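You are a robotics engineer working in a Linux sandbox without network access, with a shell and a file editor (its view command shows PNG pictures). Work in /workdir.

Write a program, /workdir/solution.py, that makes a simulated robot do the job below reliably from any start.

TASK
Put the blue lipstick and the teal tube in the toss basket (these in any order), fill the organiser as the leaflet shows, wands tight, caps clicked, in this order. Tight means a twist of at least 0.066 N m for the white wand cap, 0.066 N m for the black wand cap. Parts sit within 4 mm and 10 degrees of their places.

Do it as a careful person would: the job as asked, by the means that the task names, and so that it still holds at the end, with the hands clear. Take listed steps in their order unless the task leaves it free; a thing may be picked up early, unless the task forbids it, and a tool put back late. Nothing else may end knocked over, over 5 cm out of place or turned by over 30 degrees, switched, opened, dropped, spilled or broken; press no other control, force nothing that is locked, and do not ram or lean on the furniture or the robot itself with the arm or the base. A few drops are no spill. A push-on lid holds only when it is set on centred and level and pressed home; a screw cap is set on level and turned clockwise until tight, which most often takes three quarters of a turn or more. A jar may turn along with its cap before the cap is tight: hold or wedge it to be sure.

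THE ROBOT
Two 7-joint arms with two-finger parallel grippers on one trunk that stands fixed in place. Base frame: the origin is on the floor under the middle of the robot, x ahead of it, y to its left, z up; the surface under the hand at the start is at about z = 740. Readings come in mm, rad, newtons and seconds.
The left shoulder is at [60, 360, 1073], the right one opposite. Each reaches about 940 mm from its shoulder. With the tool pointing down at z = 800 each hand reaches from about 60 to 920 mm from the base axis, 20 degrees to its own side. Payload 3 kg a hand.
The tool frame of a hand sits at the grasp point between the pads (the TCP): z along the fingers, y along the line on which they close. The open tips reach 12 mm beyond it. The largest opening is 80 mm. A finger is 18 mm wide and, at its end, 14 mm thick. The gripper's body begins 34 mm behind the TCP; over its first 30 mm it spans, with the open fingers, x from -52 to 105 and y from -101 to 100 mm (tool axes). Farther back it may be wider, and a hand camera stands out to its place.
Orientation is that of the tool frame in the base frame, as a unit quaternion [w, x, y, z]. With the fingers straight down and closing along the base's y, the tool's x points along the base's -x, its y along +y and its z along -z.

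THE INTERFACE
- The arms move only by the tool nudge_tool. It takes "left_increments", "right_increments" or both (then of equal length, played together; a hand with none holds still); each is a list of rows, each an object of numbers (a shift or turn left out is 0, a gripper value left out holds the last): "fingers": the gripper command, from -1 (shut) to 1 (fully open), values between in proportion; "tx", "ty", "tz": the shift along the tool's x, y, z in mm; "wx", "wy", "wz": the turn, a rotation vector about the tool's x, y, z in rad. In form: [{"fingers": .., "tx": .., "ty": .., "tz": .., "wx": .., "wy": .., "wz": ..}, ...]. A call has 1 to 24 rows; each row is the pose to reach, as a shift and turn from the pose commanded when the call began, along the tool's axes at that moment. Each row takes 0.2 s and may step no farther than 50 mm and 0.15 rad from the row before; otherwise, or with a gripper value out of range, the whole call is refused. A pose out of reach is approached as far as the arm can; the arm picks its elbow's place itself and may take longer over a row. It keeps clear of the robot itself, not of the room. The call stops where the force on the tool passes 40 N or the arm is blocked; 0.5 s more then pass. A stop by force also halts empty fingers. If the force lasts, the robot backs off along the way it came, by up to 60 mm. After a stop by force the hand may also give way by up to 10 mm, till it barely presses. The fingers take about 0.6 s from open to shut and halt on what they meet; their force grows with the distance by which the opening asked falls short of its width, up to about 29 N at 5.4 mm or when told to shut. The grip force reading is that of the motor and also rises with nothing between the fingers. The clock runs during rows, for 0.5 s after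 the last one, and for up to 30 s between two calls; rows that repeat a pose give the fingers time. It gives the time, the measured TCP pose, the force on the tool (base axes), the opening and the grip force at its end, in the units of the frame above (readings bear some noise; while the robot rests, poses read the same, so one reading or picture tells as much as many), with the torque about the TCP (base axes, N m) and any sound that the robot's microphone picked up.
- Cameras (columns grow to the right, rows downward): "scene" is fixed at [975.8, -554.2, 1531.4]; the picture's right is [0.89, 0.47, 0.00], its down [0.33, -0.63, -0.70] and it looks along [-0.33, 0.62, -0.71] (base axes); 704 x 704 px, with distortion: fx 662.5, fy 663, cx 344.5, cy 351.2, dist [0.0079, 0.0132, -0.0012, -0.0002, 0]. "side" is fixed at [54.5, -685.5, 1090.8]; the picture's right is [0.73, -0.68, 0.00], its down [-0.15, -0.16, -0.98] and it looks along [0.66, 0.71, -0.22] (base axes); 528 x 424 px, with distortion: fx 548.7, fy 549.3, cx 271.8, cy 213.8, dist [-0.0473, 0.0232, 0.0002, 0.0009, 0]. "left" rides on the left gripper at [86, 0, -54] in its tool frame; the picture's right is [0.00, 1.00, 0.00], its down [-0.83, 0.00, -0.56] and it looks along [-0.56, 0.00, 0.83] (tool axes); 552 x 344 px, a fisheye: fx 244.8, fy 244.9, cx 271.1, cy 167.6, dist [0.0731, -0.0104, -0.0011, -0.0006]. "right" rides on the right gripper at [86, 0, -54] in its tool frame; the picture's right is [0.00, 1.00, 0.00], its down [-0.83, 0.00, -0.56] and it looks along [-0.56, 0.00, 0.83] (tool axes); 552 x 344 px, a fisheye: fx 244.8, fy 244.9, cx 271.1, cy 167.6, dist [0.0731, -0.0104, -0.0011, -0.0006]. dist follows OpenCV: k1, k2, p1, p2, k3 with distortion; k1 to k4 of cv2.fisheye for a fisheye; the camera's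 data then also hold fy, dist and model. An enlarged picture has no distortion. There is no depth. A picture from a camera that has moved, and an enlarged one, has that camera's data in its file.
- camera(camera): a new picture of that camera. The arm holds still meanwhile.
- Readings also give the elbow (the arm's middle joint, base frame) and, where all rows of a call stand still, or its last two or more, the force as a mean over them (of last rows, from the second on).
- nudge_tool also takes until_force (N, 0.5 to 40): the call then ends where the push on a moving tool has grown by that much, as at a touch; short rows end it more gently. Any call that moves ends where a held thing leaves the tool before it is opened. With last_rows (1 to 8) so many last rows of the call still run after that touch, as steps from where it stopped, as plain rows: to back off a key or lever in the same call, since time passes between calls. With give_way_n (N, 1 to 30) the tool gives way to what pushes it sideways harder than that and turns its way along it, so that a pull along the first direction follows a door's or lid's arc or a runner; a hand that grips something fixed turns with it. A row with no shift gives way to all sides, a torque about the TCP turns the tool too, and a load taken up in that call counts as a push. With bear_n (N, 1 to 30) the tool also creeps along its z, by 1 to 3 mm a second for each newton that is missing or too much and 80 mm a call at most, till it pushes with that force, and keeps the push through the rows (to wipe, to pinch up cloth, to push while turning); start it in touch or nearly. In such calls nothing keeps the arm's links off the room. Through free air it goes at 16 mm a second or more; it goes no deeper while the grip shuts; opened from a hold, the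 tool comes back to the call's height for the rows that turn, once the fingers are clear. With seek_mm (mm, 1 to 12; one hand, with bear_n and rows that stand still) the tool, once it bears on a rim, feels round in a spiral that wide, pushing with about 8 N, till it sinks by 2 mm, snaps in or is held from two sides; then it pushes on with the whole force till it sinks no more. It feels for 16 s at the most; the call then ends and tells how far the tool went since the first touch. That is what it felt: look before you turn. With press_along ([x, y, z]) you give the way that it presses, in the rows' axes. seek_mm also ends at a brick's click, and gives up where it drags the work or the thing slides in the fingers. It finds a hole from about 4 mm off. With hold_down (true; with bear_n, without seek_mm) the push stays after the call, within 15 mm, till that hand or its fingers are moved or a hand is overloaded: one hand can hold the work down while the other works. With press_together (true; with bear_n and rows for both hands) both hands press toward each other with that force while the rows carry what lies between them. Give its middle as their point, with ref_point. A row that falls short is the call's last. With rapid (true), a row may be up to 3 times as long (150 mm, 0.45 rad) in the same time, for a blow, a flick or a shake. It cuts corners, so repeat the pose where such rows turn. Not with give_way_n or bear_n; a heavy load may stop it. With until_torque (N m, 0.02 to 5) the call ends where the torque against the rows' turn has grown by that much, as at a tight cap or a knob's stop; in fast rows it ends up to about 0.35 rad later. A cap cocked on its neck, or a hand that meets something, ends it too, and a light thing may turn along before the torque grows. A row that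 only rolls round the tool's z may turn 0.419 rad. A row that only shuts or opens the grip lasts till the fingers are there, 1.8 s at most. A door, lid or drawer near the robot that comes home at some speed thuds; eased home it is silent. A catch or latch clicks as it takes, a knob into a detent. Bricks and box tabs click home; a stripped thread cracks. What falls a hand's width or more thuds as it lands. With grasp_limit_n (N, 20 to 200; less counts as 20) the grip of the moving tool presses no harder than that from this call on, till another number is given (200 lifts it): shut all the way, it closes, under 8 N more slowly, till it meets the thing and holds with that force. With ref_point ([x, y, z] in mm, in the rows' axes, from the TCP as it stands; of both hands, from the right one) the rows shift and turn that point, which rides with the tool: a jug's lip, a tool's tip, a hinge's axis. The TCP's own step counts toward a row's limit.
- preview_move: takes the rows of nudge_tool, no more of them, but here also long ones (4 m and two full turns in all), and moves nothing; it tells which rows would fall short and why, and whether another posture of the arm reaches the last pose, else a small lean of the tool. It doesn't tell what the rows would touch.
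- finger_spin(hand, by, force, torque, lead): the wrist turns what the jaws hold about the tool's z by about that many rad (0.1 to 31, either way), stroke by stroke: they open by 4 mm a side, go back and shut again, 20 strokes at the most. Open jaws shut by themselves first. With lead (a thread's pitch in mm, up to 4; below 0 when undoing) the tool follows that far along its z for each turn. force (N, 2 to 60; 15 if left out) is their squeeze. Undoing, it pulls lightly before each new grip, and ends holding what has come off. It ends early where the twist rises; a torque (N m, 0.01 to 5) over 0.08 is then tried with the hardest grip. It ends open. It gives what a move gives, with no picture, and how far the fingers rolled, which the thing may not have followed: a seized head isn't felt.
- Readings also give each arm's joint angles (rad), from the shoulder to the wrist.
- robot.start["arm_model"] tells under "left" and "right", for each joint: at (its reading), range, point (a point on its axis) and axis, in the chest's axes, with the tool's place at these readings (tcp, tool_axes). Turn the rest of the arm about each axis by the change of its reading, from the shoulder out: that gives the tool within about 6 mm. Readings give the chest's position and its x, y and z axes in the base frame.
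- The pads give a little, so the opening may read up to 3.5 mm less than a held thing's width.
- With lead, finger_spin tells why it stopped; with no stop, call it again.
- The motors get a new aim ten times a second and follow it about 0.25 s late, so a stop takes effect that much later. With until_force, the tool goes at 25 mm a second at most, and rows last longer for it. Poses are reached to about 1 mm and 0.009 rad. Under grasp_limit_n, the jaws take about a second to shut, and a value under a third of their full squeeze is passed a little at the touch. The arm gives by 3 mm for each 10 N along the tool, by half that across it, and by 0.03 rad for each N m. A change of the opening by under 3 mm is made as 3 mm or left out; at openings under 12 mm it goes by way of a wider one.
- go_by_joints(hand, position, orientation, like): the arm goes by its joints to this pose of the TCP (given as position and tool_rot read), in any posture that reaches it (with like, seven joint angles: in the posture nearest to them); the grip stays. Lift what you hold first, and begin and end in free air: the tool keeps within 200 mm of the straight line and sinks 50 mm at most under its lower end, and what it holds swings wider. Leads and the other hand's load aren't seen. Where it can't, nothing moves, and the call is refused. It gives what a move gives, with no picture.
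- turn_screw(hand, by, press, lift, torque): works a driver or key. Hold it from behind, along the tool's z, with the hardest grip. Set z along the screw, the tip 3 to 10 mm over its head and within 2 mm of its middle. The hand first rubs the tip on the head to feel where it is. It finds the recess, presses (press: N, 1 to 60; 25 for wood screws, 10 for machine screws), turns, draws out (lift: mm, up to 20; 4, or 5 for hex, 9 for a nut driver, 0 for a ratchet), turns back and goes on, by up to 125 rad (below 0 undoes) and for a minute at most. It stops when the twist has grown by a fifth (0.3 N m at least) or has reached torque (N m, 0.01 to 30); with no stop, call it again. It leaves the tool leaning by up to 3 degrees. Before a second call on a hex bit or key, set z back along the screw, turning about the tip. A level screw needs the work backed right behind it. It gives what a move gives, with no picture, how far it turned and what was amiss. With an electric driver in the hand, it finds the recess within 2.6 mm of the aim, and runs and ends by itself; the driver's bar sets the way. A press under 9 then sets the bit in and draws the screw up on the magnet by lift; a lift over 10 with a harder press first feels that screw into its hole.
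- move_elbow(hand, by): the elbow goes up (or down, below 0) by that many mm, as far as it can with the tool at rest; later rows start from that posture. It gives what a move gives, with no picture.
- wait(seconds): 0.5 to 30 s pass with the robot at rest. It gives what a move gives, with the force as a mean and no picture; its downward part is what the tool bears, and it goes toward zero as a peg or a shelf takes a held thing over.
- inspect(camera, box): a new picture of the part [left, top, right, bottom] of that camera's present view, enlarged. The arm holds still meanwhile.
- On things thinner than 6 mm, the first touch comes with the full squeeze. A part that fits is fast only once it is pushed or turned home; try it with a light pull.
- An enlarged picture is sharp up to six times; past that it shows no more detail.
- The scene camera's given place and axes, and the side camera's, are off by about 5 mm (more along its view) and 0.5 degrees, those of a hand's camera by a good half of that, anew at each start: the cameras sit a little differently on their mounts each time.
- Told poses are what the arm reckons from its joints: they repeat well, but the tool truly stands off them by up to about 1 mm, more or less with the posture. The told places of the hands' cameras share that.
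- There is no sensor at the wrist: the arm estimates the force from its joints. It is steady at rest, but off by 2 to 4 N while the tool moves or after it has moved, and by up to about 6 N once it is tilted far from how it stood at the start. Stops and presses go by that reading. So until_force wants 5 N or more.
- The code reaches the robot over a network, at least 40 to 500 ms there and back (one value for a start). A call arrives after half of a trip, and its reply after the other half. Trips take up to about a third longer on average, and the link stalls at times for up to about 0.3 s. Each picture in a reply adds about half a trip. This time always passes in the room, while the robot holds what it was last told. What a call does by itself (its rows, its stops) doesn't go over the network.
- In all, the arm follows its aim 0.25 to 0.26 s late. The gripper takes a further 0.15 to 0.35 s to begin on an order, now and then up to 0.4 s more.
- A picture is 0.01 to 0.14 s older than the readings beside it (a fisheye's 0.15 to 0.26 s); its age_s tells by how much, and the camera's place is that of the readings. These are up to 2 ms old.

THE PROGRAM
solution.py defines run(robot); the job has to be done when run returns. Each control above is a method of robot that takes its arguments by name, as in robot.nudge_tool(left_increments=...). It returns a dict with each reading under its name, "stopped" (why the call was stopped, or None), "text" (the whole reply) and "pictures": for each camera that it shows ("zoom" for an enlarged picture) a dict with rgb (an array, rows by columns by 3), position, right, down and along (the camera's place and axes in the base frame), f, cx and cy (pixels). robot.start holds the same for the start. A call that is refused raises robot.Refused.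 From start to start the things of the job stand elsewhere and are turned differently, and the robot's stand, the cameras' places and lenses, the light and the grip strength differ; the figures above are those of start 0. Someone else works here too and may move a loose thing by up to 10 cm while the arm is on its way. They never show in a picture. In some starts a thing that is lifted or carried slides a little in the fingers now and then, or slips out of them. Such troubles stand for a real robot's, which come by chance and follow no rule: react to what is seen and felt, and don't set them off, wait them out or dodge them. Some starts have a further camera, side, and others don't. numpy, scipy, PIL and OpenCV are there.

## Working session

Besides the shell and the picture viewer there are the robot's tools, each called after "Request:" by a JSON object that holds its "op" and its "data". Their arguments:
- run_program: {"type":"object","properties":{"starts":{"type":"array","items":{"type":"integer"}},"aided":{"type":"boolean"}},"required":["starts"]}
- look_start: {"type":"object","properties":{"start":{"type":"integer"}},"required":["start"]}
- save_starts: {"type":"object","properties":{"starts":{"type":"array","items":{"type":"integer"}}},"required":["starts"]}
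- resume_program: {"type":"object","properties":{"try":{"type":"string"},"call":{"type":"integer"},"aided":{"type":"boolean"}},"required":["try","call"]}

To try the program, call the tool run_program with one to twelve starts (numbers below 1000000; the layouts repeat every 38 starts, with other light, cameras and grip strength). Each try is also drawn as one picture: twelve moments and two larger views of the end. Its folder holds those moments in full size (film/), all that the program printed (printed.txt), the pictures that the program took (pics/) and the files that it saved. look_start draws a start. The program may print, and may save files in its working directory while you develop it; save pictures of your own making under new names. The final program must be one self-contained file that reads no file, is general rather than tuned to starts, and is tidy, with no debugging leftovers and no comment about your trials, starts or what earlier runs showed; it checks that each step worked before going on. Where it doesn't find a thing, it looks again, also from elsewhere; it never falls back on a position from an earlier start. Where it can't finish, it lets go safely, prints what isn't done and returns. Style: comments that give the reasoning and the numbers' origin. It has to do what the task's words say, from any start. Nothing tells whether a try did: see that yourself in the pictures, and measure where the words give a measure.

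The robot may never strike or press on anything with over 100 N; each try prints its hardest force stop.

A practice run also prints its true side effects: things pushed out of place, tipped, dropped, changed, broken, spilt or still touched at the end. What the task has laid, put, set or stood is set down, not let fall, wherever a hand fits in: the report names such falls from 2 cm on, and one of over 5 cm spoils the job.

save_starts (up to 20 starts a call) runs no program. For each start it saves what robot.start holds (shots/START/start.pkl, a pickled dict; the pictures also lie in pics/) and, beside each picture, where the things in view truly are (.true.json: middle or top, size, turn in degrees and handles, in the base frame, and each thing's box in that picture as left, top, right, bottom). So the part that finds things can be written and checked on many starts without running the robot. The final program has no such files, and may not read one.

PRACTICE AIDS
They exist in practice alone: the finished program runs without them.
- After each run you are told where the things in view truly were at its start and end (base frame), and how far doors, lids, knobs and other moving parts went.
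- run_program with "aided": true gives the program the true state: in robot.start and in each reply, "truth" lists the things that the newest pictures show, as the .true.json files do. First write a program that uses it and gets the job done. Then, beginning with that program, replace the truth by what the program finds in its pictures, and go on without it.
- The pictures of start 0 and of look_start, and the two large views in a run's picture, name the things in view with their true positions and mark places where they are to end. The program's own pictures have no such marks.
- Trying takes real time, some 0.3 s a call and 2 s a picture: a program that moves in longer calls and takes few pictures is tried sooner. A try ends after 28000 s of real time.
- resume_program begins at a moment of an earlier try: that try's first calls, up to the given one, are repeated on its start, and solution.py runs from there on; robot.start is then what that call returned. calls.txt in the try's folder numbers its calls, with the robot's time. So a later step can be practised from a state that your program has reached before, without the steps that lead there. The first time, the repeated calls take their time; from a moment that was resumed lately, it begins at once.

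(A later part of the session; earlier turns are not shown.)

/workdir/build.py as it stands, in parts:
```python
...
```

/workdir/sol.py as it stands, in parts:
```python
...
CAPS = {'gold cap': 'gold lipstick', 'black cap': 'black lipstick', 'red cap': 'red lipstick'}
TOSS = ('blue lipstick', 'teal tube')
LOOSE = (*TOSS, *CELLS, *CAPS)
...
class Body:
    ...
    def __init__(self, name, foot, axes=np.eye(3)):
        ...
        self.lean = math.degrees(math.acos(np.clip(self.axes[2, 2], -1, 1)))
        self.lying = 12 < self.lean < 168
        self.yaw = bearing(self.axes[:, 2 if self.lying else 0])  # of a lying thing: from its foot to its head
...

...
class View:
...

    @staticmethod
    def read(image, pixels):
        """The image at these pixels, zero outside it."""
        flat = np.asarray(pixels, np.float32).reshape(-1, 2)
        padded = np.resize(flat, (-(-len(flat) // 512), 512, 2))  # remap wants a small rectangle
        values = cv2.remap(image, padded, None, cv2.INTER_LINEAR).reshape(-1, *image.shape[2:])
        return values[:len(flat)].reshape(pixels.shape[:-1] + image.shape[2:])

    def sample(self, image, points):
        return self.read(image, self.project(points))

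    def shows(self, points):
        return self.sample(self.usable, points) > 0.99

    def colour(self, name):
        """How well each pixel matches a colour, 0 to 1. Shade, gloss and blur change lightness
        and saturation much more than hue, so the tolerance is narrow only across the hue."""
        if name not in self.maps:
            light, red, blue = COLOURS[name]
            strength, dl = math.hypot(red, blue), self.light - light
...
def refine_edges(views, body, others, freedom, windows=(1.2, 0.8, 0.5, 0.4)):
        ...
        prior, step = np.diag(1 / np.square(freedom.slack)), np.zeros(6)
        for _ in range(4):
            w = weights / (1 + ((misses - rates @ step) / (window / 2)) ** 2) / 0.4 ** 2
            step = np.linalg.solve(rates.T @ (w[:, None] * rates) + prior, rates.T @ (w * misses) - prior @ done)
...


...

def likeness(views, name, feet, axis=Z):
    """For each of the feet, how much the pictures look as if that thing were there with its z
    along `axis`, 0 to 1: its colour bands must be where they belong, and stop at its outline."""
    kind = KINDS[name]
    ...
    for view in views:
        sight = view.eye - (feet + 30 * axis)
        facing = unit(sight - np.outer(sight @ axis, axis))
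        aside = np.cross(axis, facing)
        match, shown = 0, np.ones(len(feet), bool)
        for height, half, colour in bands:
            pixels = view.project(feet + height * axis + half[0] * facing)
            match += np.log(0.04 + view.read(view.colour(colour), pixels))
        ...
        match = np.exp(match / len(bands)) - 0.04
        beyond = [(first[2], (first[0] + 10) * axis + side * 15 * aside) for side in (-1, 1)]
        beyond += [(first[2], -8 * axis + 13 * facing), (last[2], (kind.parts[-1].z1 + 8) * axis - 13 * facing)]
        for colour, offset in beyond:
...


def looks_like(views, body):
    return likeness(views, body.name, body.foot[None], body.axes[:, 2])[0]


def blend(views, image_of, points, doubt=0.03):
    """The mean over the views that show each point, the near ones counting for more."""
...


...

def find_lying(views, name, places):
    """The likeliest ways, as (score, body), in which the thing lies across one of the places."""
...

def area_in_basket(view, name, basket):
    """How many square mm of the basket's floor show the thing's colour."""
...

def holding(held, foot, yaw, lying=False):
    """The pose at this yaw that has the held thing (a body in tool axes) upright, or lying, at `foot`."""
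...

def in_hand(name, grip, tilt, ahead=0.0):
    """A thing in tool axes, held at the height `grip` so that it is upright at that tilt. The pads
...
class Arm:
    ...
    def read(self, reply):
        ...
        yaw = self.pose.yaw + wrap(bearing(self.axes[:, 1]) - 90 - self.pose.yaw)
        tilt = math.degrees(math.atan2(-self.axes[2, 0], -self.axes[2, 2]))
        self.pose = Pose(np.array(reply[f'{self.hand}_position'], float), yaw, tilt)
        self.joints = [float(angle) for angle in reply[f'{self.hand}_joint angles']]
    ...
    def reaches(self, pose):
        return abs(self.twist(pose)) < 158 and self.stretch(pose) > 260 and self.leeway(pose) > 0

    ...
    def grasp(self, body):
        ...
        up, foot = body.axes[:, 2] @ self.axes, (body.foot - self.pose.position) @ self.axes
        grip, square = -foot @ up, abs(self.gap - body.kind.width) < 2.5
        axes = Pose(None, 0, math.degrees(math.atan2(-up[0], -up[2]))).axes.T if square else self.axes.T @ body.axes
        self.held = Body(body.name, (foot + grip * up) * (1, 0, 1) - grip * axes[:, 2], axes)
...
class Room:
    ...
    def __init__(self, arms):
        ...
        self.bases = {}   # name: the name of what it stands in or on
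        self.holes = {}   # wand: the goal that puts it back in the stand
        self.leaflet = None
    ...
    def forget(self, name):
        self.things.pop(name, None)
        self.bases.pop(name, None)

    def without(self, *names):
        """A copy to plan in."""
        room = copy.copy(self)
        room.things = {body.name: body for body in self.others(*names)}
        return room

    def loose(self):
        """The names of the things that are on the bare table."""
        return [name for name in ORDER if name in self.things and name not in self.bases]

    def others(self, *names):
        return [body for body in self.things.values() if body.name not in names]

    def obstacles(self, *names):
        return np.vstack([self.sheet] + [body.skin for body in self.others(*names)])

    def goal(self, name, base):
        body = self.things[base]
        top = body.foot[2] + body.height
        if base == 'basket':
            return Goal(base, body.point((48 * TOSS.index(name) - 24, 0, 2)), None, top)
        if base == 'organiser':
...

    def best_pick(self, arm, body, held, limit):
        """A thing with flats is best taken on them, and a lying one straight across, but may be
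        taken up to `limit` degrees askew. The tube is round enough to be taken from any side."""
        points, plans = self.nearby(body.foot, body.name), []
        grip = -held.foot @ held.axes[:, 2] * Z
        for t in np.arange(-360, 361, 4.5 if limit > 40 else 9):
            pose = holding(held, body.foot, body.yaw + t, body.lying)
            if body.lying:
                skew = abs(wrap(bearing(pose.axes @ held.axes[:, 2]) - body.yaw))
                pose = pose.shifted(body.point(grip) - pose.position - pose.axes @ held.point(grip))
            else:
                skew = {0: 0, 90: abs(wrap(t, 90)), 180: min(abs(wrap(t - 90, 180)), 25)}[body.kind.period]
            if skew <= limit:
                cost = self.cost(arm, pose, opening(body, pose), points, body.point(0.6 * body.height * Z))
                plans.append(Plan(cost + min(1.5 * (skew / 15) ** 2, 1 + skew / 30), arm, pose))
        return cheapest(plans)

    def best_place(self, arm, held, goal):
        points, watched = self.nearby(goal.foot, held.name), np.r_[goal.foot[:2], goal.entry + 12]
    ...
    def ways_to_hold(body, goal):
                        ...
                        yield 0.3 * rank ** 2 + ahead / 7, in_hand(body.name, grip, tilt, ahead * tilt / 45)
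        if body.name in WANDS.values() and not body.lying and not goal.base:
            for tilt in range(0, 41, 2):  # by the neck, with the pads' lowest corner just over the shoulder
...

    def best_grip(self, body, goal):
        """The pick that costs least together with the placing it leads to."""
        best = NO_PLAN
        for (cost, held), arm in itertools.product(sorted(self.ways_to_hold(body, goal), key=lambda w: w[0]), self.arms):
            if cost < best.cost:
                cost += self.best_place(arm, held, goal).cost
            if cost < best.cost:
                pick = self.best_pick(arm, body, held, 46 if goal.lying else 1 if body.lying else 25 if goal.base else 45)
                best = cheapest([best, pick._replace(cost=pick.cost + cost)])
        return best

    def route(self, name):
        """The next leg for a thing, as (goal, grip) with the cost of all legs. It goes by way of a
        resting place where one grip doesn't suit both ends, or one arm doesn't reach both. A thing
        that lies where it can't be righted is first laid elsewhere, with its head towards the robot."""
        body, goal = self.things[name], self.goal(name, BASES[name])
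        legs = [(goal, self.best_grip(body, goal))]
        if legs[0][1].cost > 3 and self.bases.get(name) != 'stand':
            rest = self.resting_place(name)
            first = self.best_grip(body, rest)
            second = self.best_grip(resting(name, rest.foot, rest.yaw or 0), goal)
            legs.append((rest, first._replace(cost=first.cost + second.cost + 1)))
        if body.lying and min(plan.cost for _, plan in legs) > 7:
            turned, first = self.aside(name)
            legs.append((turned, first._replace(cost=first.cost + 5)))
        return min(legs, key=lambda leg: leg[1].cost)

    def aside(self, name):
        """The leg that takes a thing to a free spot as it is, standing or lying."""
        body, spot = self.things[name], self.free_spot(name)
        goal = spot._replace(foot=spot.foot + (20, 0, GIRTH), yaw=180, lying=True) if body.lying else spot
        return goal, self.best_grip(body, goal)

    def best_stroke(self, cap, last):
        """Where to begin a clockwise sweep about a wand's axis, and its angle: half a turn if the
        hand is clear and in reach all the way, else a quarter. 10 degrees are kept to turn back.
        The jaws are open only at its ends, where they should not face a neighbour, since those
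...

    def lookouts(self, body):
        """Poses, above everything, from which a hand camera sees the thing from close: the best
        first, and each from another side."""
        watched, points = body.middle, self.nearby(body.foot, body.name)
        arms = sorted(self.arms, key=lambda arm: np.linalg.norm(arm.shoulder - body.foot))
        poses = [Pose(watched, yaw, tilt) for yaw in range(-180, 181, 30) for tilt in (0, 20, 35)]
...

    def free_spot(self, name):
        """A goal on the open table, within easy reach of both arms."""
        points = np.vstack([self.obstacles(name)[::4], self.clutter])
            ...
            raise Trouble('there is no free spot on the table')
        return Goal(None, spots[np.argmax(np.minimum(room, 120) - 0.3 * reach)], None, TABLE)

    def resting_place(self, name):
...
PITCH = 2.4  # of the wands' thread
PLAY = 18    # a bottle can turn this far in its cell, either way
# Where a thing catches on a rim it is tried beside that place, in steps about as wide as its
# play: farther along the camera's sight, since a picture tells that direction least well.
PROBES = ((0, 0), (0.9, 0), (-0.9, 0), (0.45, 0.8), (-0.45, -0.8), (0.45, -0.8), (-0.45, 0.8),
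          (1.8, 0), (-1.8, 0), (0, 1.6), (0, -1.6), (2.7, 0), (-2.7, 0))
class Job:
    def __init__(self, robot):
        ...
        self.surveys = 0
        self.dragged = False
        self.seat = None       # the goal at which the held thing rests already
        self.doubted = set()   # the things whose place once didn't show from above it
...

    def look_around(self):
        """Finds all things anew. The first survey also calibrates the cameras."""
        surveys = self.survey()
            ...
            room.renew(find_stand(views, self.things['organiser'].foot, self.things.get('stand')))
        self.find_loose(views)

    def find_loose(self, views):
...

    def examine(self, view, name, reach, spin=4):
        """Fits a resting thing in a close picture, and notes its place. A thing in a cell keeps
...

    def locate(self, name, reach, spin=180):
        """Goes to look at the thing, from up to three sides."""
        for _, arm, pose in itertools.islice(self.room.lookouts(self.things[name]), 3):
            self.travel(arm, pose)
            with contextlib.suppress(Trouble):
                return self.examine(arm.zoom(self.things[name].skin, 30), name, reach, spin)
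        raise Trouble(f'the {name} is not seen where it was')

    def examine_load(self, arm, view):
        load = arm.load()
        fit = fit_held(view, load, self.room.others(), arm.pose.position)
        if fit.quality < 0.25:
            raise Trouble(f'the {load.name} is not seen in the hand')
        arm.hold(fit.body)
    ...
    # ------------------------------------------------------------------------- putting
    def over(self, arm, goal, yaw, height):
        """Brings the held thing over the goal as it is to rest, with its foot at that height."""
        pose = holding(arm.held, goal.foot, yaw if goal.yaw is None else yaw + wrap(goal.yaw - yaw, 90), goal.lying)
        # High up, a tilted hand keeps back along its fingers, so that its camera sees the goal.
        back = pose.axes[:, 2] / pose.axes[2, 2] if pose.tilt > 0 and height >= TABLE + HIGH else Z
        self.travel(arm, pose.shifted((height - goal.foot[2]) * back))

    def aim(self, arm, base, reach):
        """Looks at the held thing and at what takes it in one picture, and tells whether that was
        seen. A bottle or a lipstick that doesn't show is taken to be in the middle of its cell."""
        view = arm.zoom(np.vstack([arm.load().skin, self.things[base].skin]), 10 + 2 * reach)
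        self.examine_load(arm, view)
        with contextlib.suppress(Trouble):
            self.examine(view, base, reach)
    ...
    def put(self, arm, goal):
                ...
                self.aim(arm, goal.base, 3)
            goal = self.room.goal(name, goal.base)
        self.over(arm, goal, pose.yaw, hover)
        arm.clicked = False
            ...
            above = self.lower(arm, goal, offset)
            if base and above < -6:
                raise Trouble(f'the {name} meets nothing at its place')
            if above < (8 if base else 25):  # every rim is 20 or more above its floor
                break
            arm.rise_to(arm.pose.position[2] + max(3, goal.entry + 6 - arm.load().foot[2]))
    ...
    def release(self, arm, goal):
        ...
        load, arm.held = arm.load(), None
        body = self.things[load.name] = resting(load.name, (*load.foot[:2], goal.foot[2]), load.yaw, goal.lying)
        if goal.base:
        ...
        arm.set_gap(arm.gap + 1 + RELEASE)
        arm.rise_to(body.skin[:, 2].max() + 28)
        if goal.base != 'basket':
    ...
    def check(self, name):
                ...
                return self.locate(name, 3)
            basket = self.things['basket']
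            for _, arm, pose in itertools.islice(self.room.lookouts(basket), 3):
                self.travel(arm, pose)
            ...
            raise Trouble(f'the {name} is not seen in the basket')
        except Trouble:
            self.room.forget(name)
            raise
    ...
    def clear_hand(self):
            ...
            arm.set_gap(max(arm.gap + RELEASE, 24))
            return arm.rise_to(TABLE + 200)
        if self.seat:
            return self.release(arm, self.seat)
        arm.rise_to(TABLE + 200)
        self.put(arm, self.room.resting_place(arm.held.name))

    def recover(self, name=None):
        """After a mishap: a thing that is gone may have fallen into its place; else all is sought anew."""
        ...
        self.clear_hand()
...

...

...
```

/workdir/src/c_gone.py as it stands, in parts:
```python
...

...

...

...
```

```bash
cd /workdir && cat > p3.py <<'E'
from ed import *
G='/workdir/src/c_gone.py'
sub(A,"self.lying = 12 < self.lean < 168","self.lying = self.lean > 12")
# ---- finder
between(C,"def find_lying(","def area_in_basket","")
between(C,"def looks_like(","def blend(","")
sub(C,'''def likeness(views, name, feet, axis=Z):
    """For each of the feet, how much the pictures look as if that thing were there with its z
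    along `axis`, 0 to 1: its colour bands must be where they belong, and stop at its outline."""''','''def likeness(views, name, feet):
    """For each of the feet, how much the pictures look as if that thing stood there, 0 to 1: its
    colour bands must be where they belong, and stop at its outline."""''')
sub(C,'''        sight = view.eye - (feet + 30 * axis)
        facing = unit(sight - np.outer(sight @ axis, axis))
        aside = np.cross(axis, facing)''','''        sight = view.eye - (feet + 30 * Z)
        facing = unit(sight * (1, 1, 0))
        aside = np.cross(Z, facing)''')
sub(C,"feet + height * axis + half[0] * facing","feet + height * Z + half[0] * facing")
sub(C,"(first[0] + 10) * axis + side","(first[0] + 10) * Z + side")
sub(C,"[(first[2], -8 * axis + 13 * facing), (last[2], (kind.parts[-1].z1 + 8) * axis - 13 * facing)]","[(first[2], -8 * Z + 13 * facing), (last[2], (kind.parts[-1].z1 + 8) * Z - 13 * facing)]")
between(G,"def hulls(","def colour_spots",'''def masked(views, bodies, sheet):
    """The views without the leaflet and the known things, save those that a thing can lie in or on."""
    hulls = [body.skin for body in bodies if body.name not in ('organiser', 'basket')] + [sheet]
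    return [view.without(hulls) for view in views]


''')
sub(G,"        yield spot, score.max()\n","        yield spot\n")
sub(G,"clear = [view.without(hulls(others, sheet)) for view in views]","clear = masked(views, others, sheet)")
between(G,"    if len(best.body.kind.parts) == 1:",None,'''    if len(best.body.kind.parts) == 1 and headward(clear, best.body) < -0.3 * best.body.axes[2, 2]:  # upright is likelier
        return best._replace(body=flipped(best.body))
    return best
''')
# ---- arm
between(D,"def holding(","def in_hand",'''def tilt_for(up):
    """The tilt at which that direction (tool axes) points up."""
    return math.degrees(math.atan2(-up[0], -up[2]))


def holding(held, foot, yaw, lying=False):
    """The pose at this yaw that has the held thing (a body in tool axes) upright, or lying, at `foot`."""
    tilt = tilt_for(held.axes[:, 2])
    pose = Pose(foot, yaw, tilt - math.copysign(90 * lying, tilt))
    return pose.shifted(-pose.axes @ held.foot)


''')
sub(D,'''        tilt = math.degrees(math.atan2(-self.axes[2, 0], -self.axes[2, 2]))
        self.pose = Pose(np.array(reply[f'{self.hand}_position'], float), yaw, tilt)''','''        self.pose = Pose(np.array(reply[f'{self.hand}_position'], float), yaw, tilt_for(self.axes[2]))''')
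sub(D,'''        grip, square = -foot @ up, abs(self.gap - body.kind.width) < 2.5
        axes = Pose(None, 0, math.degrees(math.atan2(-up[0], -up[2]))).axes.T if square else self.axes.T @ body.axes''','''        grip, square = -foot @ up, abs(self.gap - body.kind.width) < 2.5 or not body.kind.period
        axes = Pose(None, 0, tilt_for(up)).axes.T if square else self.axes.T @ body.axes''')
sub(D,"        return abs(self.twist(pose)) < 158 and self.stretch(pose) > 260 and self.leeway(pose) > 0","        return abs(pose.tilt) < MAX_TILT and abs(self.twist(pose)) < 158 and self.stretch(pose) > 260 and self.leeway(pose) > 0")
sub(D,'''def tilt_for(up):''','''MAX_TILT = 52  # beyond this the hand's body comes lower than its fingers


def tilt_for(up):''')
# ---- planner
sub(A,"TOSS = ('blue lipstick', 'teal tube')","TOSS = ('teal tube', 'blue lipstick')  # the tube first: should it fall over, it needs the whole floor")
sub(E,"        self.holes = {}   # wand","        self.last = {}    # name: the body as it was before it was taken or lost\n        self.holes = {}   # wand")
sub(E,'''        self.things.pop(name, None)
        self.bases.pop(name, None)
''','''        self.bases.pop(name, None)
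        if name in self.things:
            self.last[name] = self.things.pop(name)

    def places(self, name):
        """The goals that are meant for a thing, as far as they are ready for it."""
        ready = BASES[name] in self.bases or name in CELLS
        return [self.goal(name, BASES[name])] * ready + [self.holes[name]] * (name in WANDS) if ready or name in WANDS else []

    def admit(self, body):
        """Notes a thing that was lost. It may have fallen into one of its places."""
        for goal in self.places(body.name):
            if body.lean < 8 and np.linalg.norm(body.foot - goal.foot) < 4.5:
                self.bases[body.name] = goal.base
        if body.name in TOSS and self.things['basket'].distance(body.middle) < 0:
            self.bases[body.name] = 'basket'
        self.update(body)
''')
between(E,"    def places(self, name):","    def admit(",'''    def places(self, name):
        """The goals that are meant for a thing, as far as they are ready for it."""
        goals = [self.holes[name]] if name in self.holes else []
        if name in CELLS or BASES[name] in self.bases:
            goals.append(self.goal(name, BASES[name]))
        return goals

''')
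sub(E,'''"""The names of the things that are on the bare table."""''','''"""The names of the things that are in no place meant for them."""''')
sub(E,'''    def goal(self, name, base):
        body = self.things[base]
        top = body.foot[2] + body.height
        if base == 'basket':
''','''    def goal(self, name, base, lying=False):
        body = self.things[base]
        top = body.foot[2] + body.height
        if base == 'basket' and lying:  # lengthwise, and as deep as the fingers surely fit
            return Goal(base, body.point((-KINDS[name].parts[-1].z1 / 2, 0, 37)), body.yaw, top, True)
        if base == 'basket':
''')
between(E,"    def best_pick(","    def best_place(",'''    def best_pick(self, arm, body, held, limit):
        """The jaws close level, best straight across the thing and on its flats, but up to `limit`
        degrees askew. The tube is round enough to be taken from any side."""
        points, plans = self.nearby(body.foot, body.name), []
        grip, up = -held.foot @ held.axes[:, 2] * Z, body.axes[:, 2]
        for yaw in body.yaw + np.arange(-360, 361, 4.5 if limit > 40 else 9):
            ahead, across, _ = turn(Z, yaw).T
            pose = Pose(body.point(grip), yaw, wrap(tilt_for(held.axes[:, 2]) - bearing((up[2], up @ ahead))))
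            skew, roll = math.degrees(math.asin(min(abs(up @ across), 1))), bearing(across @ body.axes)
            if not body.lying:
                skew += {0: 0, 90: abs(wrap(roll, 90)), 180: min(abs(wrap(roll, 180)), 25)}[body.kind.period]
            if skew < limit + 0.1 and abs(pose.tilt) < MAX_TILT:
                pose = pose.shifted(-pose.axes @ held.point(grip))
                cost = self.cost(arm, pose, opening(body, pose), points, body.point(0.6 * body.height * Z))
                plans.append(Plan(cost + min(1.5 * (skew / 15) ** 2, 1 + skew / 30), arm, pose))
        return cheapest(plans)

''')
between(E,"    @staticmethod\n    def ways_to_hold","        if body.name in WANDS.values() and not body.lying",'''    @staticmethod
    def ways_to_hold(body, goal):
        """As (cost, the thing in tool axes). A lying thing is righted by swinging the hand from one
        side of the vertical to the other; `ahead` keeps the fingertips off the table then. Such a
        grip is at the pads' corner, so the thing is better stood up and taken anew than fitted."""
        if goal.lying:
            part = max(body.kind.parts, key=lambda part: (part.z1 - part.z0) * part.foot[0])
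            for share, side, tilt in itertools.product((0.5, 0.3, 0.7, 0.1, 0.9), (1, -1), range(-50, 51, 10)):
                grip, ahead = part.z0 + share * (part.z1 - part.z0), 4.5 + abs(tilt) / 13
                yield 4 * (share - 0.5) ** 2, in_hand(body.name, grip, 90 * side + tilt, ahead * side)
            return
        for rank, grip in enumerate(body.kind.grips):
            cost = 0.3 * rank ** 2 + 3 * (body.lying and goal.base in ('organiser', *CELLS))
            if body.lying:
                yield from ((cost, in_hand(body.name, grip, tilt, 8)) for tilt in (43, 40, 50))
            for ahead, tilt in itertools.product((0, 7), TILTS):
                if tilt >= -20 or goal.base in (None, 'basket'):  # else it hides its own foot and the hole
                    yield cost + ahead / 7, in_hand(body.name, grip, tilt, ahead * tilt / 45)
''')
between(E,"    def best_grip(","    def best_stroke(",'''    def best_grip(self, body, goal):
        """The pick that costs least together with the placing it leads to."""
        ways = [(cost, held) for cost, held in self.ways_to_hold(body, goal)
                if abs(abs(tilt_for(held.axes[:, 2])) - body.lean) < MAX_TILT]
        best, limit = NO_PLAN, 45 if goal.lying or not (goal.base or body.lying) else 25
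        for (cost, held), arm in itertools.product(sorted(ways, key=lambda way: way[0]), self.arms):
            if cost < best.cost:
                cost += self.best_place(arm, held, goal).cost
            if cost < best.cost:
                pick = self.best_pick(arm, body, held, limit)
                best = cheapest([best, pick._replace(cost=pick.cost + cost)])
        return best

    def route(self, name):
        """The next leg for a thing, as (goal, grip) with the cost of all legs. It goes by way of a
        resting place where one grip doesn't suit both ends, or one arm doesn't reach both. A thing
        that lies where it can't be righted is first laid elsewhere, with its head towards the robot."""
        body = self.things[name]
        goal = self.goal(name, BASES[name], body.lying and name == 'teal tube')  # too flat to be righted
        legs = [(goal, self.best_grip(body, goal))]
        if legs[0][1].cost > 3 and self.bases.get(name) != 'stand' and not goal.lying:
            rest = self.resting_place(name)
            first = self.best_grip(body, rest)
            second = self.best_grip(resting(name, rest.foot, rest.yaw or 0), goal)
            legs.append((rest, first._replace(cost=first.cost + second.cost + 1)))
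        if body.lying and min(plan.cost for _, plan in legs) > 7:
            turned, first = self.aside(name)
            legs.append((turned, first._replace(cost=first.cost + 5)))
        return min(legs, key=lambda leg: leg[1].cost)

    def aside(self, name):
        """The leg that takes a thing to a free spot as it is, standing or lying."""
        goal = self.free_spot(name, self.things[name].lying)
        return goal, self.best_grip(self.things[name], goal)

''')
sub(E,'''    def lookouts(self, body):
        """Poses, above everything, from which a hand camera sees the thing from close: the best
        first, and each from another side."""
        watched, points = body.middle, self.nearby(body.foot, body.name)
        arms = sorted(self.arms, key=lambda arm: np.linalg.norm(arm.shoulder - body.foot))''','''    def lookouts(self, name, watched):
        """Poses, above everything, from which a hand camera sees that point of the thing from
        close: the best first, and each from another side."""
        points = self.nearby(watched, name)
        arms = sorted(self.arms, key=lambda arm: np.linalg.norm(arm.shoulder - watched))''')
sub(E,'''    def free_spot(self, name):
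        """A goal on the open table, within easy reach of both arms."""''','''    def free_spot(self, name, lying=False):
        """A goal on the open table, within easy reach of both arms."""''')
sub(E,'''        return Goal(None, spots[np.argmax(np.minimum(room, 120) - 0.3 * reach)], None, TABLE)
''','''        spot = spots[np.argmax(np.minimum(room, 120) - 0.3 * reach)]
        return Goal(None, spot + (20, 0, GIRTH), 180, TABLE, True) if lying else Goal(None, spot, None, TABLE)
''')
# ---- job
sub(F,"        self.dragged = False\n","        self.earlier = []      # the first survey, with all known things masked\n        self.dragged = False\n")
sub(F,'''    def look_around(self):
        """Finds all things anew. The first survey also calibrates the cameras."""''','''    def look_around(self, near):
        """Finds all things anew, the lost ones likeliest near that point. The first survey also
        calibrates the cameras."""''')
between(F,"        self.find_loose(views)\n","    def examine(",'''        doubtful = self.find_loose(views)
        for name, guesses in doubtful.items():
            room.clutter, room.clear = find_clutter(views, room.others(), room.leaflet)
            self.search(name, guesses, masked(views, room.others(), room.sheet), near)
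        room.clutter, room.clear = find_clutter(views, room.others(), room.leaflet)
        if not self.earlier and all(name in self.things for name in ORDER):
            self.earlier = masked(views, room.others(), room.sheet)

    def find_loose(self, views):
        """Notes the loose things that clearly stand on the table. Returns the others, and any that
        was lost or lay, each with the poses that are worth a close look."""
        room = self.room
        lost = [name for name in room.last if name not in self.things or self.things[name].lying]
        doubtful = {name: [] for name in ORDER if name not in room.bases}
        for name in doubtful:
            room.forget(name)
        places = open_places(views, room.others(), room.leaflet)
        for name, (score, body) in find_standing(views, [name for name in doubtful if name not in WANDS], places).items():
            fit = fit_resting(nearest(views, body.foot), body, room.others(), 4, spin=180)
            if score > 0.15 and fit.quality > SURE and name not in lost:
                room.update(fit.body)
                del doubtful[name]
            elif score > 0.15:
                doubtful[name].append(fit.body)
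        return doubtful

    def looks_at(self, name, point, points, count, margin=12):
        """Enlarged pictures of the points, from up to `count` sides."""
        for _, arm, pose in itertools.islice(self.room.lookouts(name, point), count):
            self.travel(arm, pose)
            yield arm.zoom(points, margin)

    def in_basket(self, name, needed):
        """Whether that many of three looks show the thing's colour on the basket's floor, over a
        tenth of the area of the lipstick's end."""
        basket = self.things['basket']
        seen = (area_in_basket(view, name, basket) > 30 for view in self.looks_at('basket', basket.middle, basket.skin, 3))
        return needed in itertools.accumulate(seen)

    def search(self, name, guesses, views, near):
        """Looks from close at the guesses, at the places where the thing would hardly show in a
        survey, and wherever its colour has newly appeared. The best fit wins."""
        room, part = self.room, telling_part(name)
        if name in TOSS and name in room.last and self.in_basket(name, 2):
            return room.admit(Body(name, room.goal(name, 'basket').foot))
        known = [resting(name, goal.foot, goal.yaw or 0) for goal in room.places(name)]
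        known += [room.last[name]] if name in room.last and name not in WANDS else []
        leads = [(body.point((part.z0 + part.z1) / 2 * Z), [body]) for body in guesses + known]
        leads += [(spot, []) for spot in itertools.islice(colour_spots(views, self.earlier, name, near), 4)]
        box = (15 + 0.7 * KINDS[name].parts[-1].z1) * np.array([X, Y, -X, -Y, Z / 2, -Z / 4])
        best = Fit(None, FAINT, [])
        for spot, poses in leads:
            close = list(self.looks_at(name, spot, spot + box, 4))
            if len(close) > 1:
                best = max(best, fit_anyhow(close, name, spot, poses, room.others(), room.sheet), key=lambda fit: fit.quality)
            if best.quality > 0.6:
                break
        if best.body:
            room.admit(best.body)

''')
between(F,"    def locate(","    def examine_load(",'''    def locate(self, name, reach, spin=180):
        """Goes to look at the thing, from up to three sides. A loose one that isn't there is lost."""
        body = self.things[name]
        for view in self.looks_at(name, body.middle, body.skin, 3, 30):
            with contextlib.suppress(Trouble):
                return self.examine(view, name, reach, spin)
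        if name in self.room.loose():
            self.room.forget(name)
        raise Trouble(f'the {name} is not seen where it was')

''')
sub(F,"if fit.quality < 0.25:\n            raise Trouble(f'the {load.name}","if fit.quality < 0.2:\n            raise Trouble(f'the {load.name}")
sub(F,"PLAY = 18    # a bottle can turn this far in its cell, either way\n","PLAY = 18    # a bottle can turn this far in its cell, either way\nSURE = 0.48  # a survey shows about two thirds of a thing's edges, and a third by chance\nFAINT = 0.41  # from close, chance gives up to this share\n")
between(F,"    def over(","    def aim(",'''    def over(self, arm, goal, yaw, height):
        """Brings the held thing over the goal as it is to rest, with its foot at that height."""
        pose = holding(arm.held, goal.foot, yaw if goal.yaw is None else yaw + wrap(goal.yaw - yaw, 90), goal.lying)
        rise = height - goal.foot[2]
        above = pose.shifted(rise * Z)
        if pose.tilt > 0 and height >= TABLE + HIGH:  # back along the fingers, the camera sees the goal better
            back, points = rise * (pose.axes[:, 2] / pose.axes[2, 2] - Z), self.room.obstacles()
            poses = [above.shifted(share * back) for share in (1, 0.5)]
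            above = next((p for p in poses if self.room.cost(arm, p, arm.gap, points, goal.foot) < math.inf), above)
        self.travel(arm, above)

''')
sub(F,"        self.examine_load(arm, view)\n","        if base != 'basket':  # there a few mm don't matter\n            self.examine_load(arm, view)\n")
sub(F,"            goal = self.room.goal(name, goal.base)\n","            goal = self.room.goal(name, goal.base, goal.lying)\n")
sub(F,'''            if base and above < -6:
                raise Trouble(f'the {name} meets nothing at its place')
            if above < (8 if base else 25):  # every rim is 20 or more above its floor
                break''','''            if goal.base in (None, 'basket') and above < 28:  # it may have slid, or stand on the other
                break
            if above < -6:
                raise Trouble(f'the {name} meets nothing at its place')
            if above < 8:  # every rim is 20 or more above its floor
                break''')
sub(F,"resting(load.name, (*load.foot[:2], goal.foot[2]), load.yaw, goal.lying)","resting(load.name, (*load.foot[:2], TABLE if goal.lying else goal.foot[2]), load.yaw, goal.lying)")
sub(F,"arm.rise_to(body.skin[:, 2].max() + 28)","arm.rise_to(max(body.skin[:, 2].max(), goal.entry) + 28)")
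between(F,"            basket = self.things['basket']\n            for _, arm","        except Trouble:\n            self.room.forget",'''            if not self.in_basket(name, 1):
                raise Trouble(f'the {name} is not seen in the basket')
''')
between(F,"        arm.rise_to(TABLE + 200)\n        self.put(arm, self.room.resting_place","    def work(",'''        arm.rise_to(TABLE + 200)
        name, upright = arm.held.name, abs(tilt_for(arm.held.axes[:, 2])) < MAX_TILT
        self.put(arm, self.room.resting_place(name) if upright else self.room.free_spot(name, lying=True))

    def persist(self, step, *name):
        """Tries a step up to eight times, and tells whether it worked."""
        for _ in range(8):
            try:
                if self.unsure:
                    near = self.active.pose.position
                    self.clear_hand()
                    self.look_around(near)
                self.unsure = False
                step(*name)
                return True
            except self.failures as trouble:
                print(f'Looking again: {trouble}.')
                if isinstance(trouble, Blocked):
                    self.active.snags.append(self.active.pose)
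                self.unsure = True
        return False

''')
sub(F,"        for _ in range(4):\n            if name not in self.things:","        for _ in range(5):\n            if name not in self.things:")
E
cp -r src src_v2 && python p3.py && python build.py && python -c "import sol" && cat t24.py ds.py off.py dev.py | head -120
```

```text
from mock import *
np.set_printoptions(precision=1,suppress=True)
def room(n):
    F=Fake(n,0,0,None); sol.View=V; arms=[Arm(F,h) for h in HANDS]; R=Room(arms); R.things.update(F.B); R.sheet=F.sheet; R.bases.update({w:'stand' for w in WANDS}); R.update(R.things['stand']); grid=table_grid(np.arange(370,900,10.),np.arange(-350,500,10.)).reshape(-1,3); R.clear=grid[~under_leaflet(F.leaflet,grid,40)]; return F,R
def brute(R,name,grips,skip=()):
    b=R.things[name]; pts=R.nearby(b.foot,name,*skip); out=[]
    for arm in R.arms:
        for grip in grips:
            best=(-99,)
            for tilt in range(-60,61,3):
                for ahead in(0,4,8):
                    h=in_hand(name,grip,tilt,ahead*np.sign(tilt))
                    for yaw in range(-270,270,4):
                        p=holding(h,b.foot,yaw)
                        if arm.reaches(p):
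                            c=clearances(p,hand_boxes(opening(b,p) if grip<66 else 18),pts).min()
                            if c>best[0]: best=(round(c,1),'tilt',tilt,'ahead',ahead,'yaw',yaw,'skew',round(wrap(yaw-b.yaw,90)),'str',round(arm.stretch(p)))
            print('  ',arm.hand,grip,skip,best)
if __name__=='__main__':
  for n in map(int,sys.argv[1:]):
    F,R=room(n); print(n,R.things['purple lip cream'].foot,R.things['stand'].foot)
    for x in('pink lip cream','orange lip cream'): R.forget(x)
    brute(R,'purple lip cream',(62,69)); brute(R,'purple lip cream',(62,),('white wand cap',))
"""First surveys of past runs, offline."""
from kp import *
import re,json,os
from dev import loadpic,truth
from off import tbodies
def tool_of(p):
    A=np.array([p['right'],p['down'],p['along']]); L=np.array([[0,1,0],[-.829,0,-.559],[-.559,0,.829]])
    R=A.T@L; return p['position']-R@EYE,R,80
def first(run):
    d='/workdir/runs/%s/'%run; log=open(d+'log.txt').read(); views=[]
    for h in HANDS:
        m=re.search(r'mount %s \[(.*?)\]'%h,log); m=np.array(m.group(1).split(),float)
        P=[loadpic(f) for f in sorted(glob.glob(d+'pics/*_%s.png'%h))[1:7]]
        W=np.median([p['rgb'][60:220:4,100:450:4] for p in P],(0,1,2)); views+=[View(p,tool_of(p),W,m) for p in P]
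    s=int(run.split('start')[1]); B=tbodies(truth(s%38))
    B['stand']=Body('stand',B['white wand cap'].point((22.5,0,-12)),B['white wand cap'].axes); B['black wand cap']=wand_in(B['stand'],'black wand cap')
    m=re.search(r'found \[(.*?)\]',log); leaflet=np.array(m.group(1).split(),float),np.eye(3)
    return views,B,leaflet
def runs(pat='02[0-9]_*'):
    out=[]
    for f in sorted(glob.glob('/workdir/runs/'+pat)):
        if os.path.exists(f+'/log.txt') and 'found [' in open(f+'/log.txt').read() and len(glob.glob(f+'/pics/*_right.png'))>6: out.append(f.split('/')[-1])
    return out
import sys,time,pickle,glob,numpy as np,cv2
import sol; from sol import *
from dev import data,truth,loadpic
from mont import mont
np.set_printoptions(precision=2,suppress=True,linewidth=200)
def tname(n): return {'gold cap':'gold lipstick cap','black cap':'black lipstick cap','red cap':'red lipstick cap','gold lipstick':'gold satin lipstick','black lipstick':'black satin lipstick','red lipstick':'red satin lipstick','green lipstick':'green satin lipstick','organiser':'marble organiser','basket':'toss basket'}.get(n,n)
def tbodies(T):
    B={}
    for n in KINDS:
        t=T.get(tname(n))
        if t: B[n]=Body(n,[*(t.get('centre') or t['top'])[:2],t['foot_top_z'][0] if 'foot_top_z' in t else 740],turn(Z,t['yaw']))
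    return B
def overlay(v,bodies,others=(),k=1,flip=True):
    im=cv2.convertScaleAbs(cv2.resize(v.picture['rgb'][...,::-1],None,fx=k,fy=k,interpolation=cv2.INTER_CUBIC),alpha=1.25)
    for b,c in zip(bodies,[(0,255,0),(255,128,0),(0,0,255),(255,0,255)]*9):
        p,t=visible_edges(v,b,[o for o in others if o.name!=b.name])
        for q in v.project(p): cv2.circle(im,tuple(np.rint(((q+.5)*k-.5)*8).astype(int)),8,c,-1,cv2.LINE_AA,3)
    return im[::-1,::-1].copy() if flip else im
def oldviews(f):
    M=pickle.load(open('mounts.pkl','rb')); d=data(f); W={}
    for h in HANDS:
        W[h]=np.median(np.concatenate([r['pic']['rgb'][60:220:4,100:450:4].reshape(-1,3) for r in d['rec'] if r['kind']=='survey' and r['hand']==h]),0)
    for r in d['rec']: r['v']=View(r['pic'],(*r['pose'],80),W[r['hand']],M[f,r['hand']])
    return d
def newviews(f,cal=True):
    d=data(f); M=pickle.load(open('mounts.pkl','rb'))
    W={h:np.median(np.concatenate([r['pic']['rgb'][60:220:4,100:450:4].reshape(-1,3) for r in d['rec'] if r['kind']=='survey' and r['hand']==h]),0) for h in HANDS}
    for r in d['rec']: r['v']=View(r['pic'],r['tool'],W[r['hand']],M.get((f,r['hand']),np.zeros(6)) if cal else np.zeros(6))
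    return d
import json,glob,pickle,numpy as np,cv2
def truth(s):
    d={}
    for f in glob.glob(f'/workdir/shots/{s}/pics/*.true.json'):
        for t in json.load(open(f))['things']: d[t['name']]=t
    return d
def start(s): return pickle.load(open(f'/workdir/shots/{s}/start.pkl','rb'))
def loadpic(path):
    p=json.load(open(path.replace('.png','.json')))
    p={k:(np.array(v) if isinstance(v,list) else v) for k,v in p.items()}
    p['rgb']=cv2.imread(path)[...,::-1].copy()
    return p
def proj(p,X):
    X=np.asarray(X,float); d=X-p['position']
    c=np.stack([d@p['right'],d@p['down'],d@p['along']],-1)
    fy=p.get('fy',p['f'])
    if p.get('model')=='fisheye':
        r=np.hypot(c[...,0],c[...,1])+1e-9; th=np.arctan2(r,c[...,2]); k=p['dist']
        t=th*(1+k[0]*th**2+k[1]*th**4+k[2]*th**6+k[3]*th**8)
        x=c[...,0]*t/r; y=c[...,1]*t/r
    else:
        x=c[...,0]/c[...,2]; y=c[...,1]/c[...,2]
        if 'dist' in p:
            k1,k2,p1,p2,k3=p['dist']; r2=x*x+y*y; g=1+k1*r2+k2*r2**2+k3*r2**3
            x,y=x*g+2*p1*x*y+p2*(r2+2*x*x), y*g+p1*(r2+2*y*y)+2*p2*x*y
    return np.stack([p['f']*x+p['cx'],fy*y+p['cy']],-1)
def plane(p,O,ex,ey,xr,yr,k,grid=10,gain=1.3):
    u,v=np.meshgrid(xr[0]+np.arange(int((xr[1]-xr[0])*k))/k,yr[1]-np.arange(int((yr[1]-yr[0])*k))/k)
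    X=np.asarray(O)+u[...,None]*np.asarray(ex)+v[...,None]*np.asarray(ey)
    q=proj(p,X).astype(np.float32)
    im=cv2.convertScaleAbs(cv2.remap(p['rgb'][...,::-1].copy(),q[...,0],q[...,1],cv2.INTER_CUBIC),alpha=gain)
    if grid:
        o=im.copy()
        for t in range(-1500,1500,grid):
            x=int(round((t-xr[0])*k)); y=int(round((yr[1]-t)*k))
            cv2.line(o,(x,0),(x,5000),(0,255,0),1); cv2.line(o,(0,y),(5000,y),(0,255,0),1)
        im=cv2.addWeighted(im,.75,o,.25,0)
        for t in range(-1500,1500,grid):
            x=int(round((t-xr[0])*k)); y=int(round((yr[1]-t)*k))
            cv2.putText(im,str(t),(x,im.shape[0]-3),0,.35,(0,255,255)); cv2.putText(im,str(t),(0,y),0,.35,(0,255,255))
    return im
def data(path):
    d=pickle.load(open(path+'/data.pkl','rb'))
    for r in d['rec']: r['pic']['rgb']=cv2.imdecode(r['pic']['rgb'],1)
    return d
```

```bash
cd /workdir && cat > t43.py <<'E'
"""planner on the real falls"""
from fd import *
import mock
F=pickle.load(open('falls.pkl','rb')); P=pickle.load(open('found0.pkl','rb')); P.update(pickle.load(open('found1.pkl','rb'))); found={}
def setup(i):
    f=F[i]; n=f['name']; lay=int(f['run'].split('start')[1])%38
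    K=mock.Fake(lay,0,0,None); import sol; v=sol.View; sol.View=mock.V; arms=[Arm(K,h) for h in HANDS]; sol.View=v
    R=Room(arms); R.things.update(known(f,{(F[j]['run'],F[j]['name']):Body(F[j]['name'],*P[j]) for j in P if j<i})); R.leaflet=f['leaflet']; R.sheet=leaflet_points(*R.leaflet)
    R.holes={w:Goal('stand',wand_in(R.things['stand'],w).foot,R.things['stand'].yaw,TABLE+58) for w in WANDS}
    for m,b in list(R.things.items()):
        if m in ORDER: R.admit(b)
    if BASES[n] in CELLS and R.bases.get(BASES[n])!='organiser':
        g=R.goal(BASES[n],'organiser'); R.admit(resting(BASES[n],g.foot,g.yaw or 0))
    grid=table_grid(np.arange(370,900,10.),np.arange(-350,500,10.)).reshape(-1,3); R.clear=grid[~under_leaflet(R.leaflet,grid,40)]
    R.admit(Body(n,*P[i])); return R,n
if __name__=='__main__':
  for i in P:
    if sys.argv[1:] and str(i) not in sys.argv[1:]: continue
    f=F[i]; b=Body(f['name'],*P[i])
    if np.linalg.norm(b.middle-tcentre(f,f['name']))>4: continue
    if not b.lying and b.foot[2]<741: continue
    R,n=setup(i)
    if R.bases.get(n)==BASES[n]: continue
    t0=time.time(); g,p=R.route(n); t1=time.time()-t0
    print(i,n,'lean %.0f z %.0f yaw %.0f'%(b.lean,b.middle[2],b.yaw),b.middle[:2].astype(int),'->',g.base,'lie'*g.lying,'cost %.1f'%p.cost,'tilt %.0f skew %.0f'%(p.pose.tilt,wrap(p.pose.yaw-b.yaw,180)) if p.arm else '','%.1fs'%t1, R.blockers(n,lambda r:r.route(n)[1].cost) if p.cost>8 else '',flush=True)
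E
export OMP_NUM_THREADS=1; timeout 570 python t43.py
```

```text
6 red lipstick lean 90 z 750 yaw -118 [450 -44] -> None  cost 7.2 tilt -47 skew 0 4.8s 
7 green lipstick lean 90 z 750 yaw 66 [792 231] -> None lie cost 13.4 tilt 0 skew -27 3.5s []
9 black cap lean 90 z 750 yaw 124 [582 108] -> None  cost 8.7 tilt -50 skew 0 5.7s []
11 blue lipstick lean 90 z 750 yaw -22 [512 214] -> basket  cost 7.7 tilt -40 skew 9 5.1s 
12 pink lip cream lean 90 z 780 yaw -126 [658  97] -> None  cost 4.0 tilt -50 skew -9 1.7s 
14 purple lip cream lean 90 z 750 yaw -3 [459  -1] -> None  cost 8.9 tilt -50 skew 9 4.9s []
17 gold lipstick lean 26 z 804 yaw 56 [643  78] -> None  cost 2.8 tilt 0 skew -9 4.6s 
21 gold cap lean 90 z 750 yaw -129 [470 130] -> None  cost 7.6 tilt -50 skew 0 5.0s 
22 black cap lean 0 z 792 yaw 90 [703 119] -> black lipstick  cost 2.9 tilt 20 skew 9 3.8s 
23 red cap lean 0 z 792 yaw 102 [619  78] -> red lipstick  cost 1.6 tilt 15 skew 72 2.2s 
27 purple lip cream lean 0 z 803 yaw 101 [578  89] -> organiser  cost 1.0 tilt 30 skew 0 0.3s 
31 black lipstick lean 90 z 750 yaw 43 [527  77] -> None lie cost 11.4 tilt -40 skew 0 5.8s []
37 orange lip cream lean 35 z 804 yaw 92 [622 101] -> None  cost 1.8 tilt 35 skew 0 2.4s 
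41 black lipstick lean 62 z 765 yaw -6 [523  58] -> None  cost 8.0 tilt -10 skew 18 7.5s 
44 black cap lean 3 z 771 yaw 111 [576  76] -> black lipstick  cost 3.3 tilt -7 skew -36 18.6s 
50 purple lip cream lean 90 z 750 yaw -93 [ 688 -112] -> None lie cost 14.0 tilt 0 skew 45 3.8s []
51 brown lip cream lean 90 z 750 yaw -5 [ 771 -201] -> None lie cost 14.4 tilt 20 skew 45 2.8s ['red lipstick']
57 red cap lean 90 z 780 yaw 85 [677  70] -> red lipstick  cost inf  4.5s []
59 teal tube lean 98 z 747 yaw -142 [530 151] -> basket lie cost 7.7 tilt 2 skew -18 3.2s 
60 pink lip cream lean 90 z 750 yaw -47 [563  15] -> None lie cost 10.7 tilt -0 skew 0 4.2s []
62 white wand cap lean 90 z 750 yaw -153 [708  15] -> None lie cost 13.6 tilt 0 skew 45 2.1s []
63 black wand cap lean 1 z 794 yaw -179 [ 718 -100] -> purple lip cream  cost 0.9 tilt 10 skew -90 0.2s 
70 teal tube lean 0 z 811 yaw -167 [529 116] -> basket  cost 1.1 tilt -0 skew -90 0.8s 
73 white wand cap lean 90 z 780 yaw -89 [670 178] -> None lie cost 9.2 tilt -0 skew 0 2.0s []
74 black wand cap lean 90 z 750 yaw -9 [ 473 -145] -> stand  cost 5.0 tilt -40 skew 0 0.5s 
75 gold lipstick lean 90 z 750 yaw -6 [500 226] -> None lie cost 11.8 tilt -0 skew 0 4.0s []
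77 red lipstick lean 90 z 750 yaw 40 [666 224] -> None  cost 7.0 tilt -47 skew 0 3.7s 
80 black cap lean 0 z 792 yaw 72 [644 149] -> black lipstick  cost 1.1 tilt 15 skew -54 1.5s 
82 blue lipstick lean 90 z 749 yaw -135 [694 157] -> None  cost 7.7 tilt -50 skew -9 4.0s 
83 teal tube lean 98 z 747 yaw 172 [606 373] -> None lie cost 11.6 tilt -2 skew 0 2.1s []
86 brown lip cream lean 2 z 799 yaw -129 [607  35] -> organiser  cost 0.3 tilt 1 skew -90 0.2s 
87 white wand cap lean 90 z 750 yaw 38 [499 167] -> None lie cost 11.1 tilt -0 skew 4 3.2s ['red lipstick', 'gold lipstick']
```

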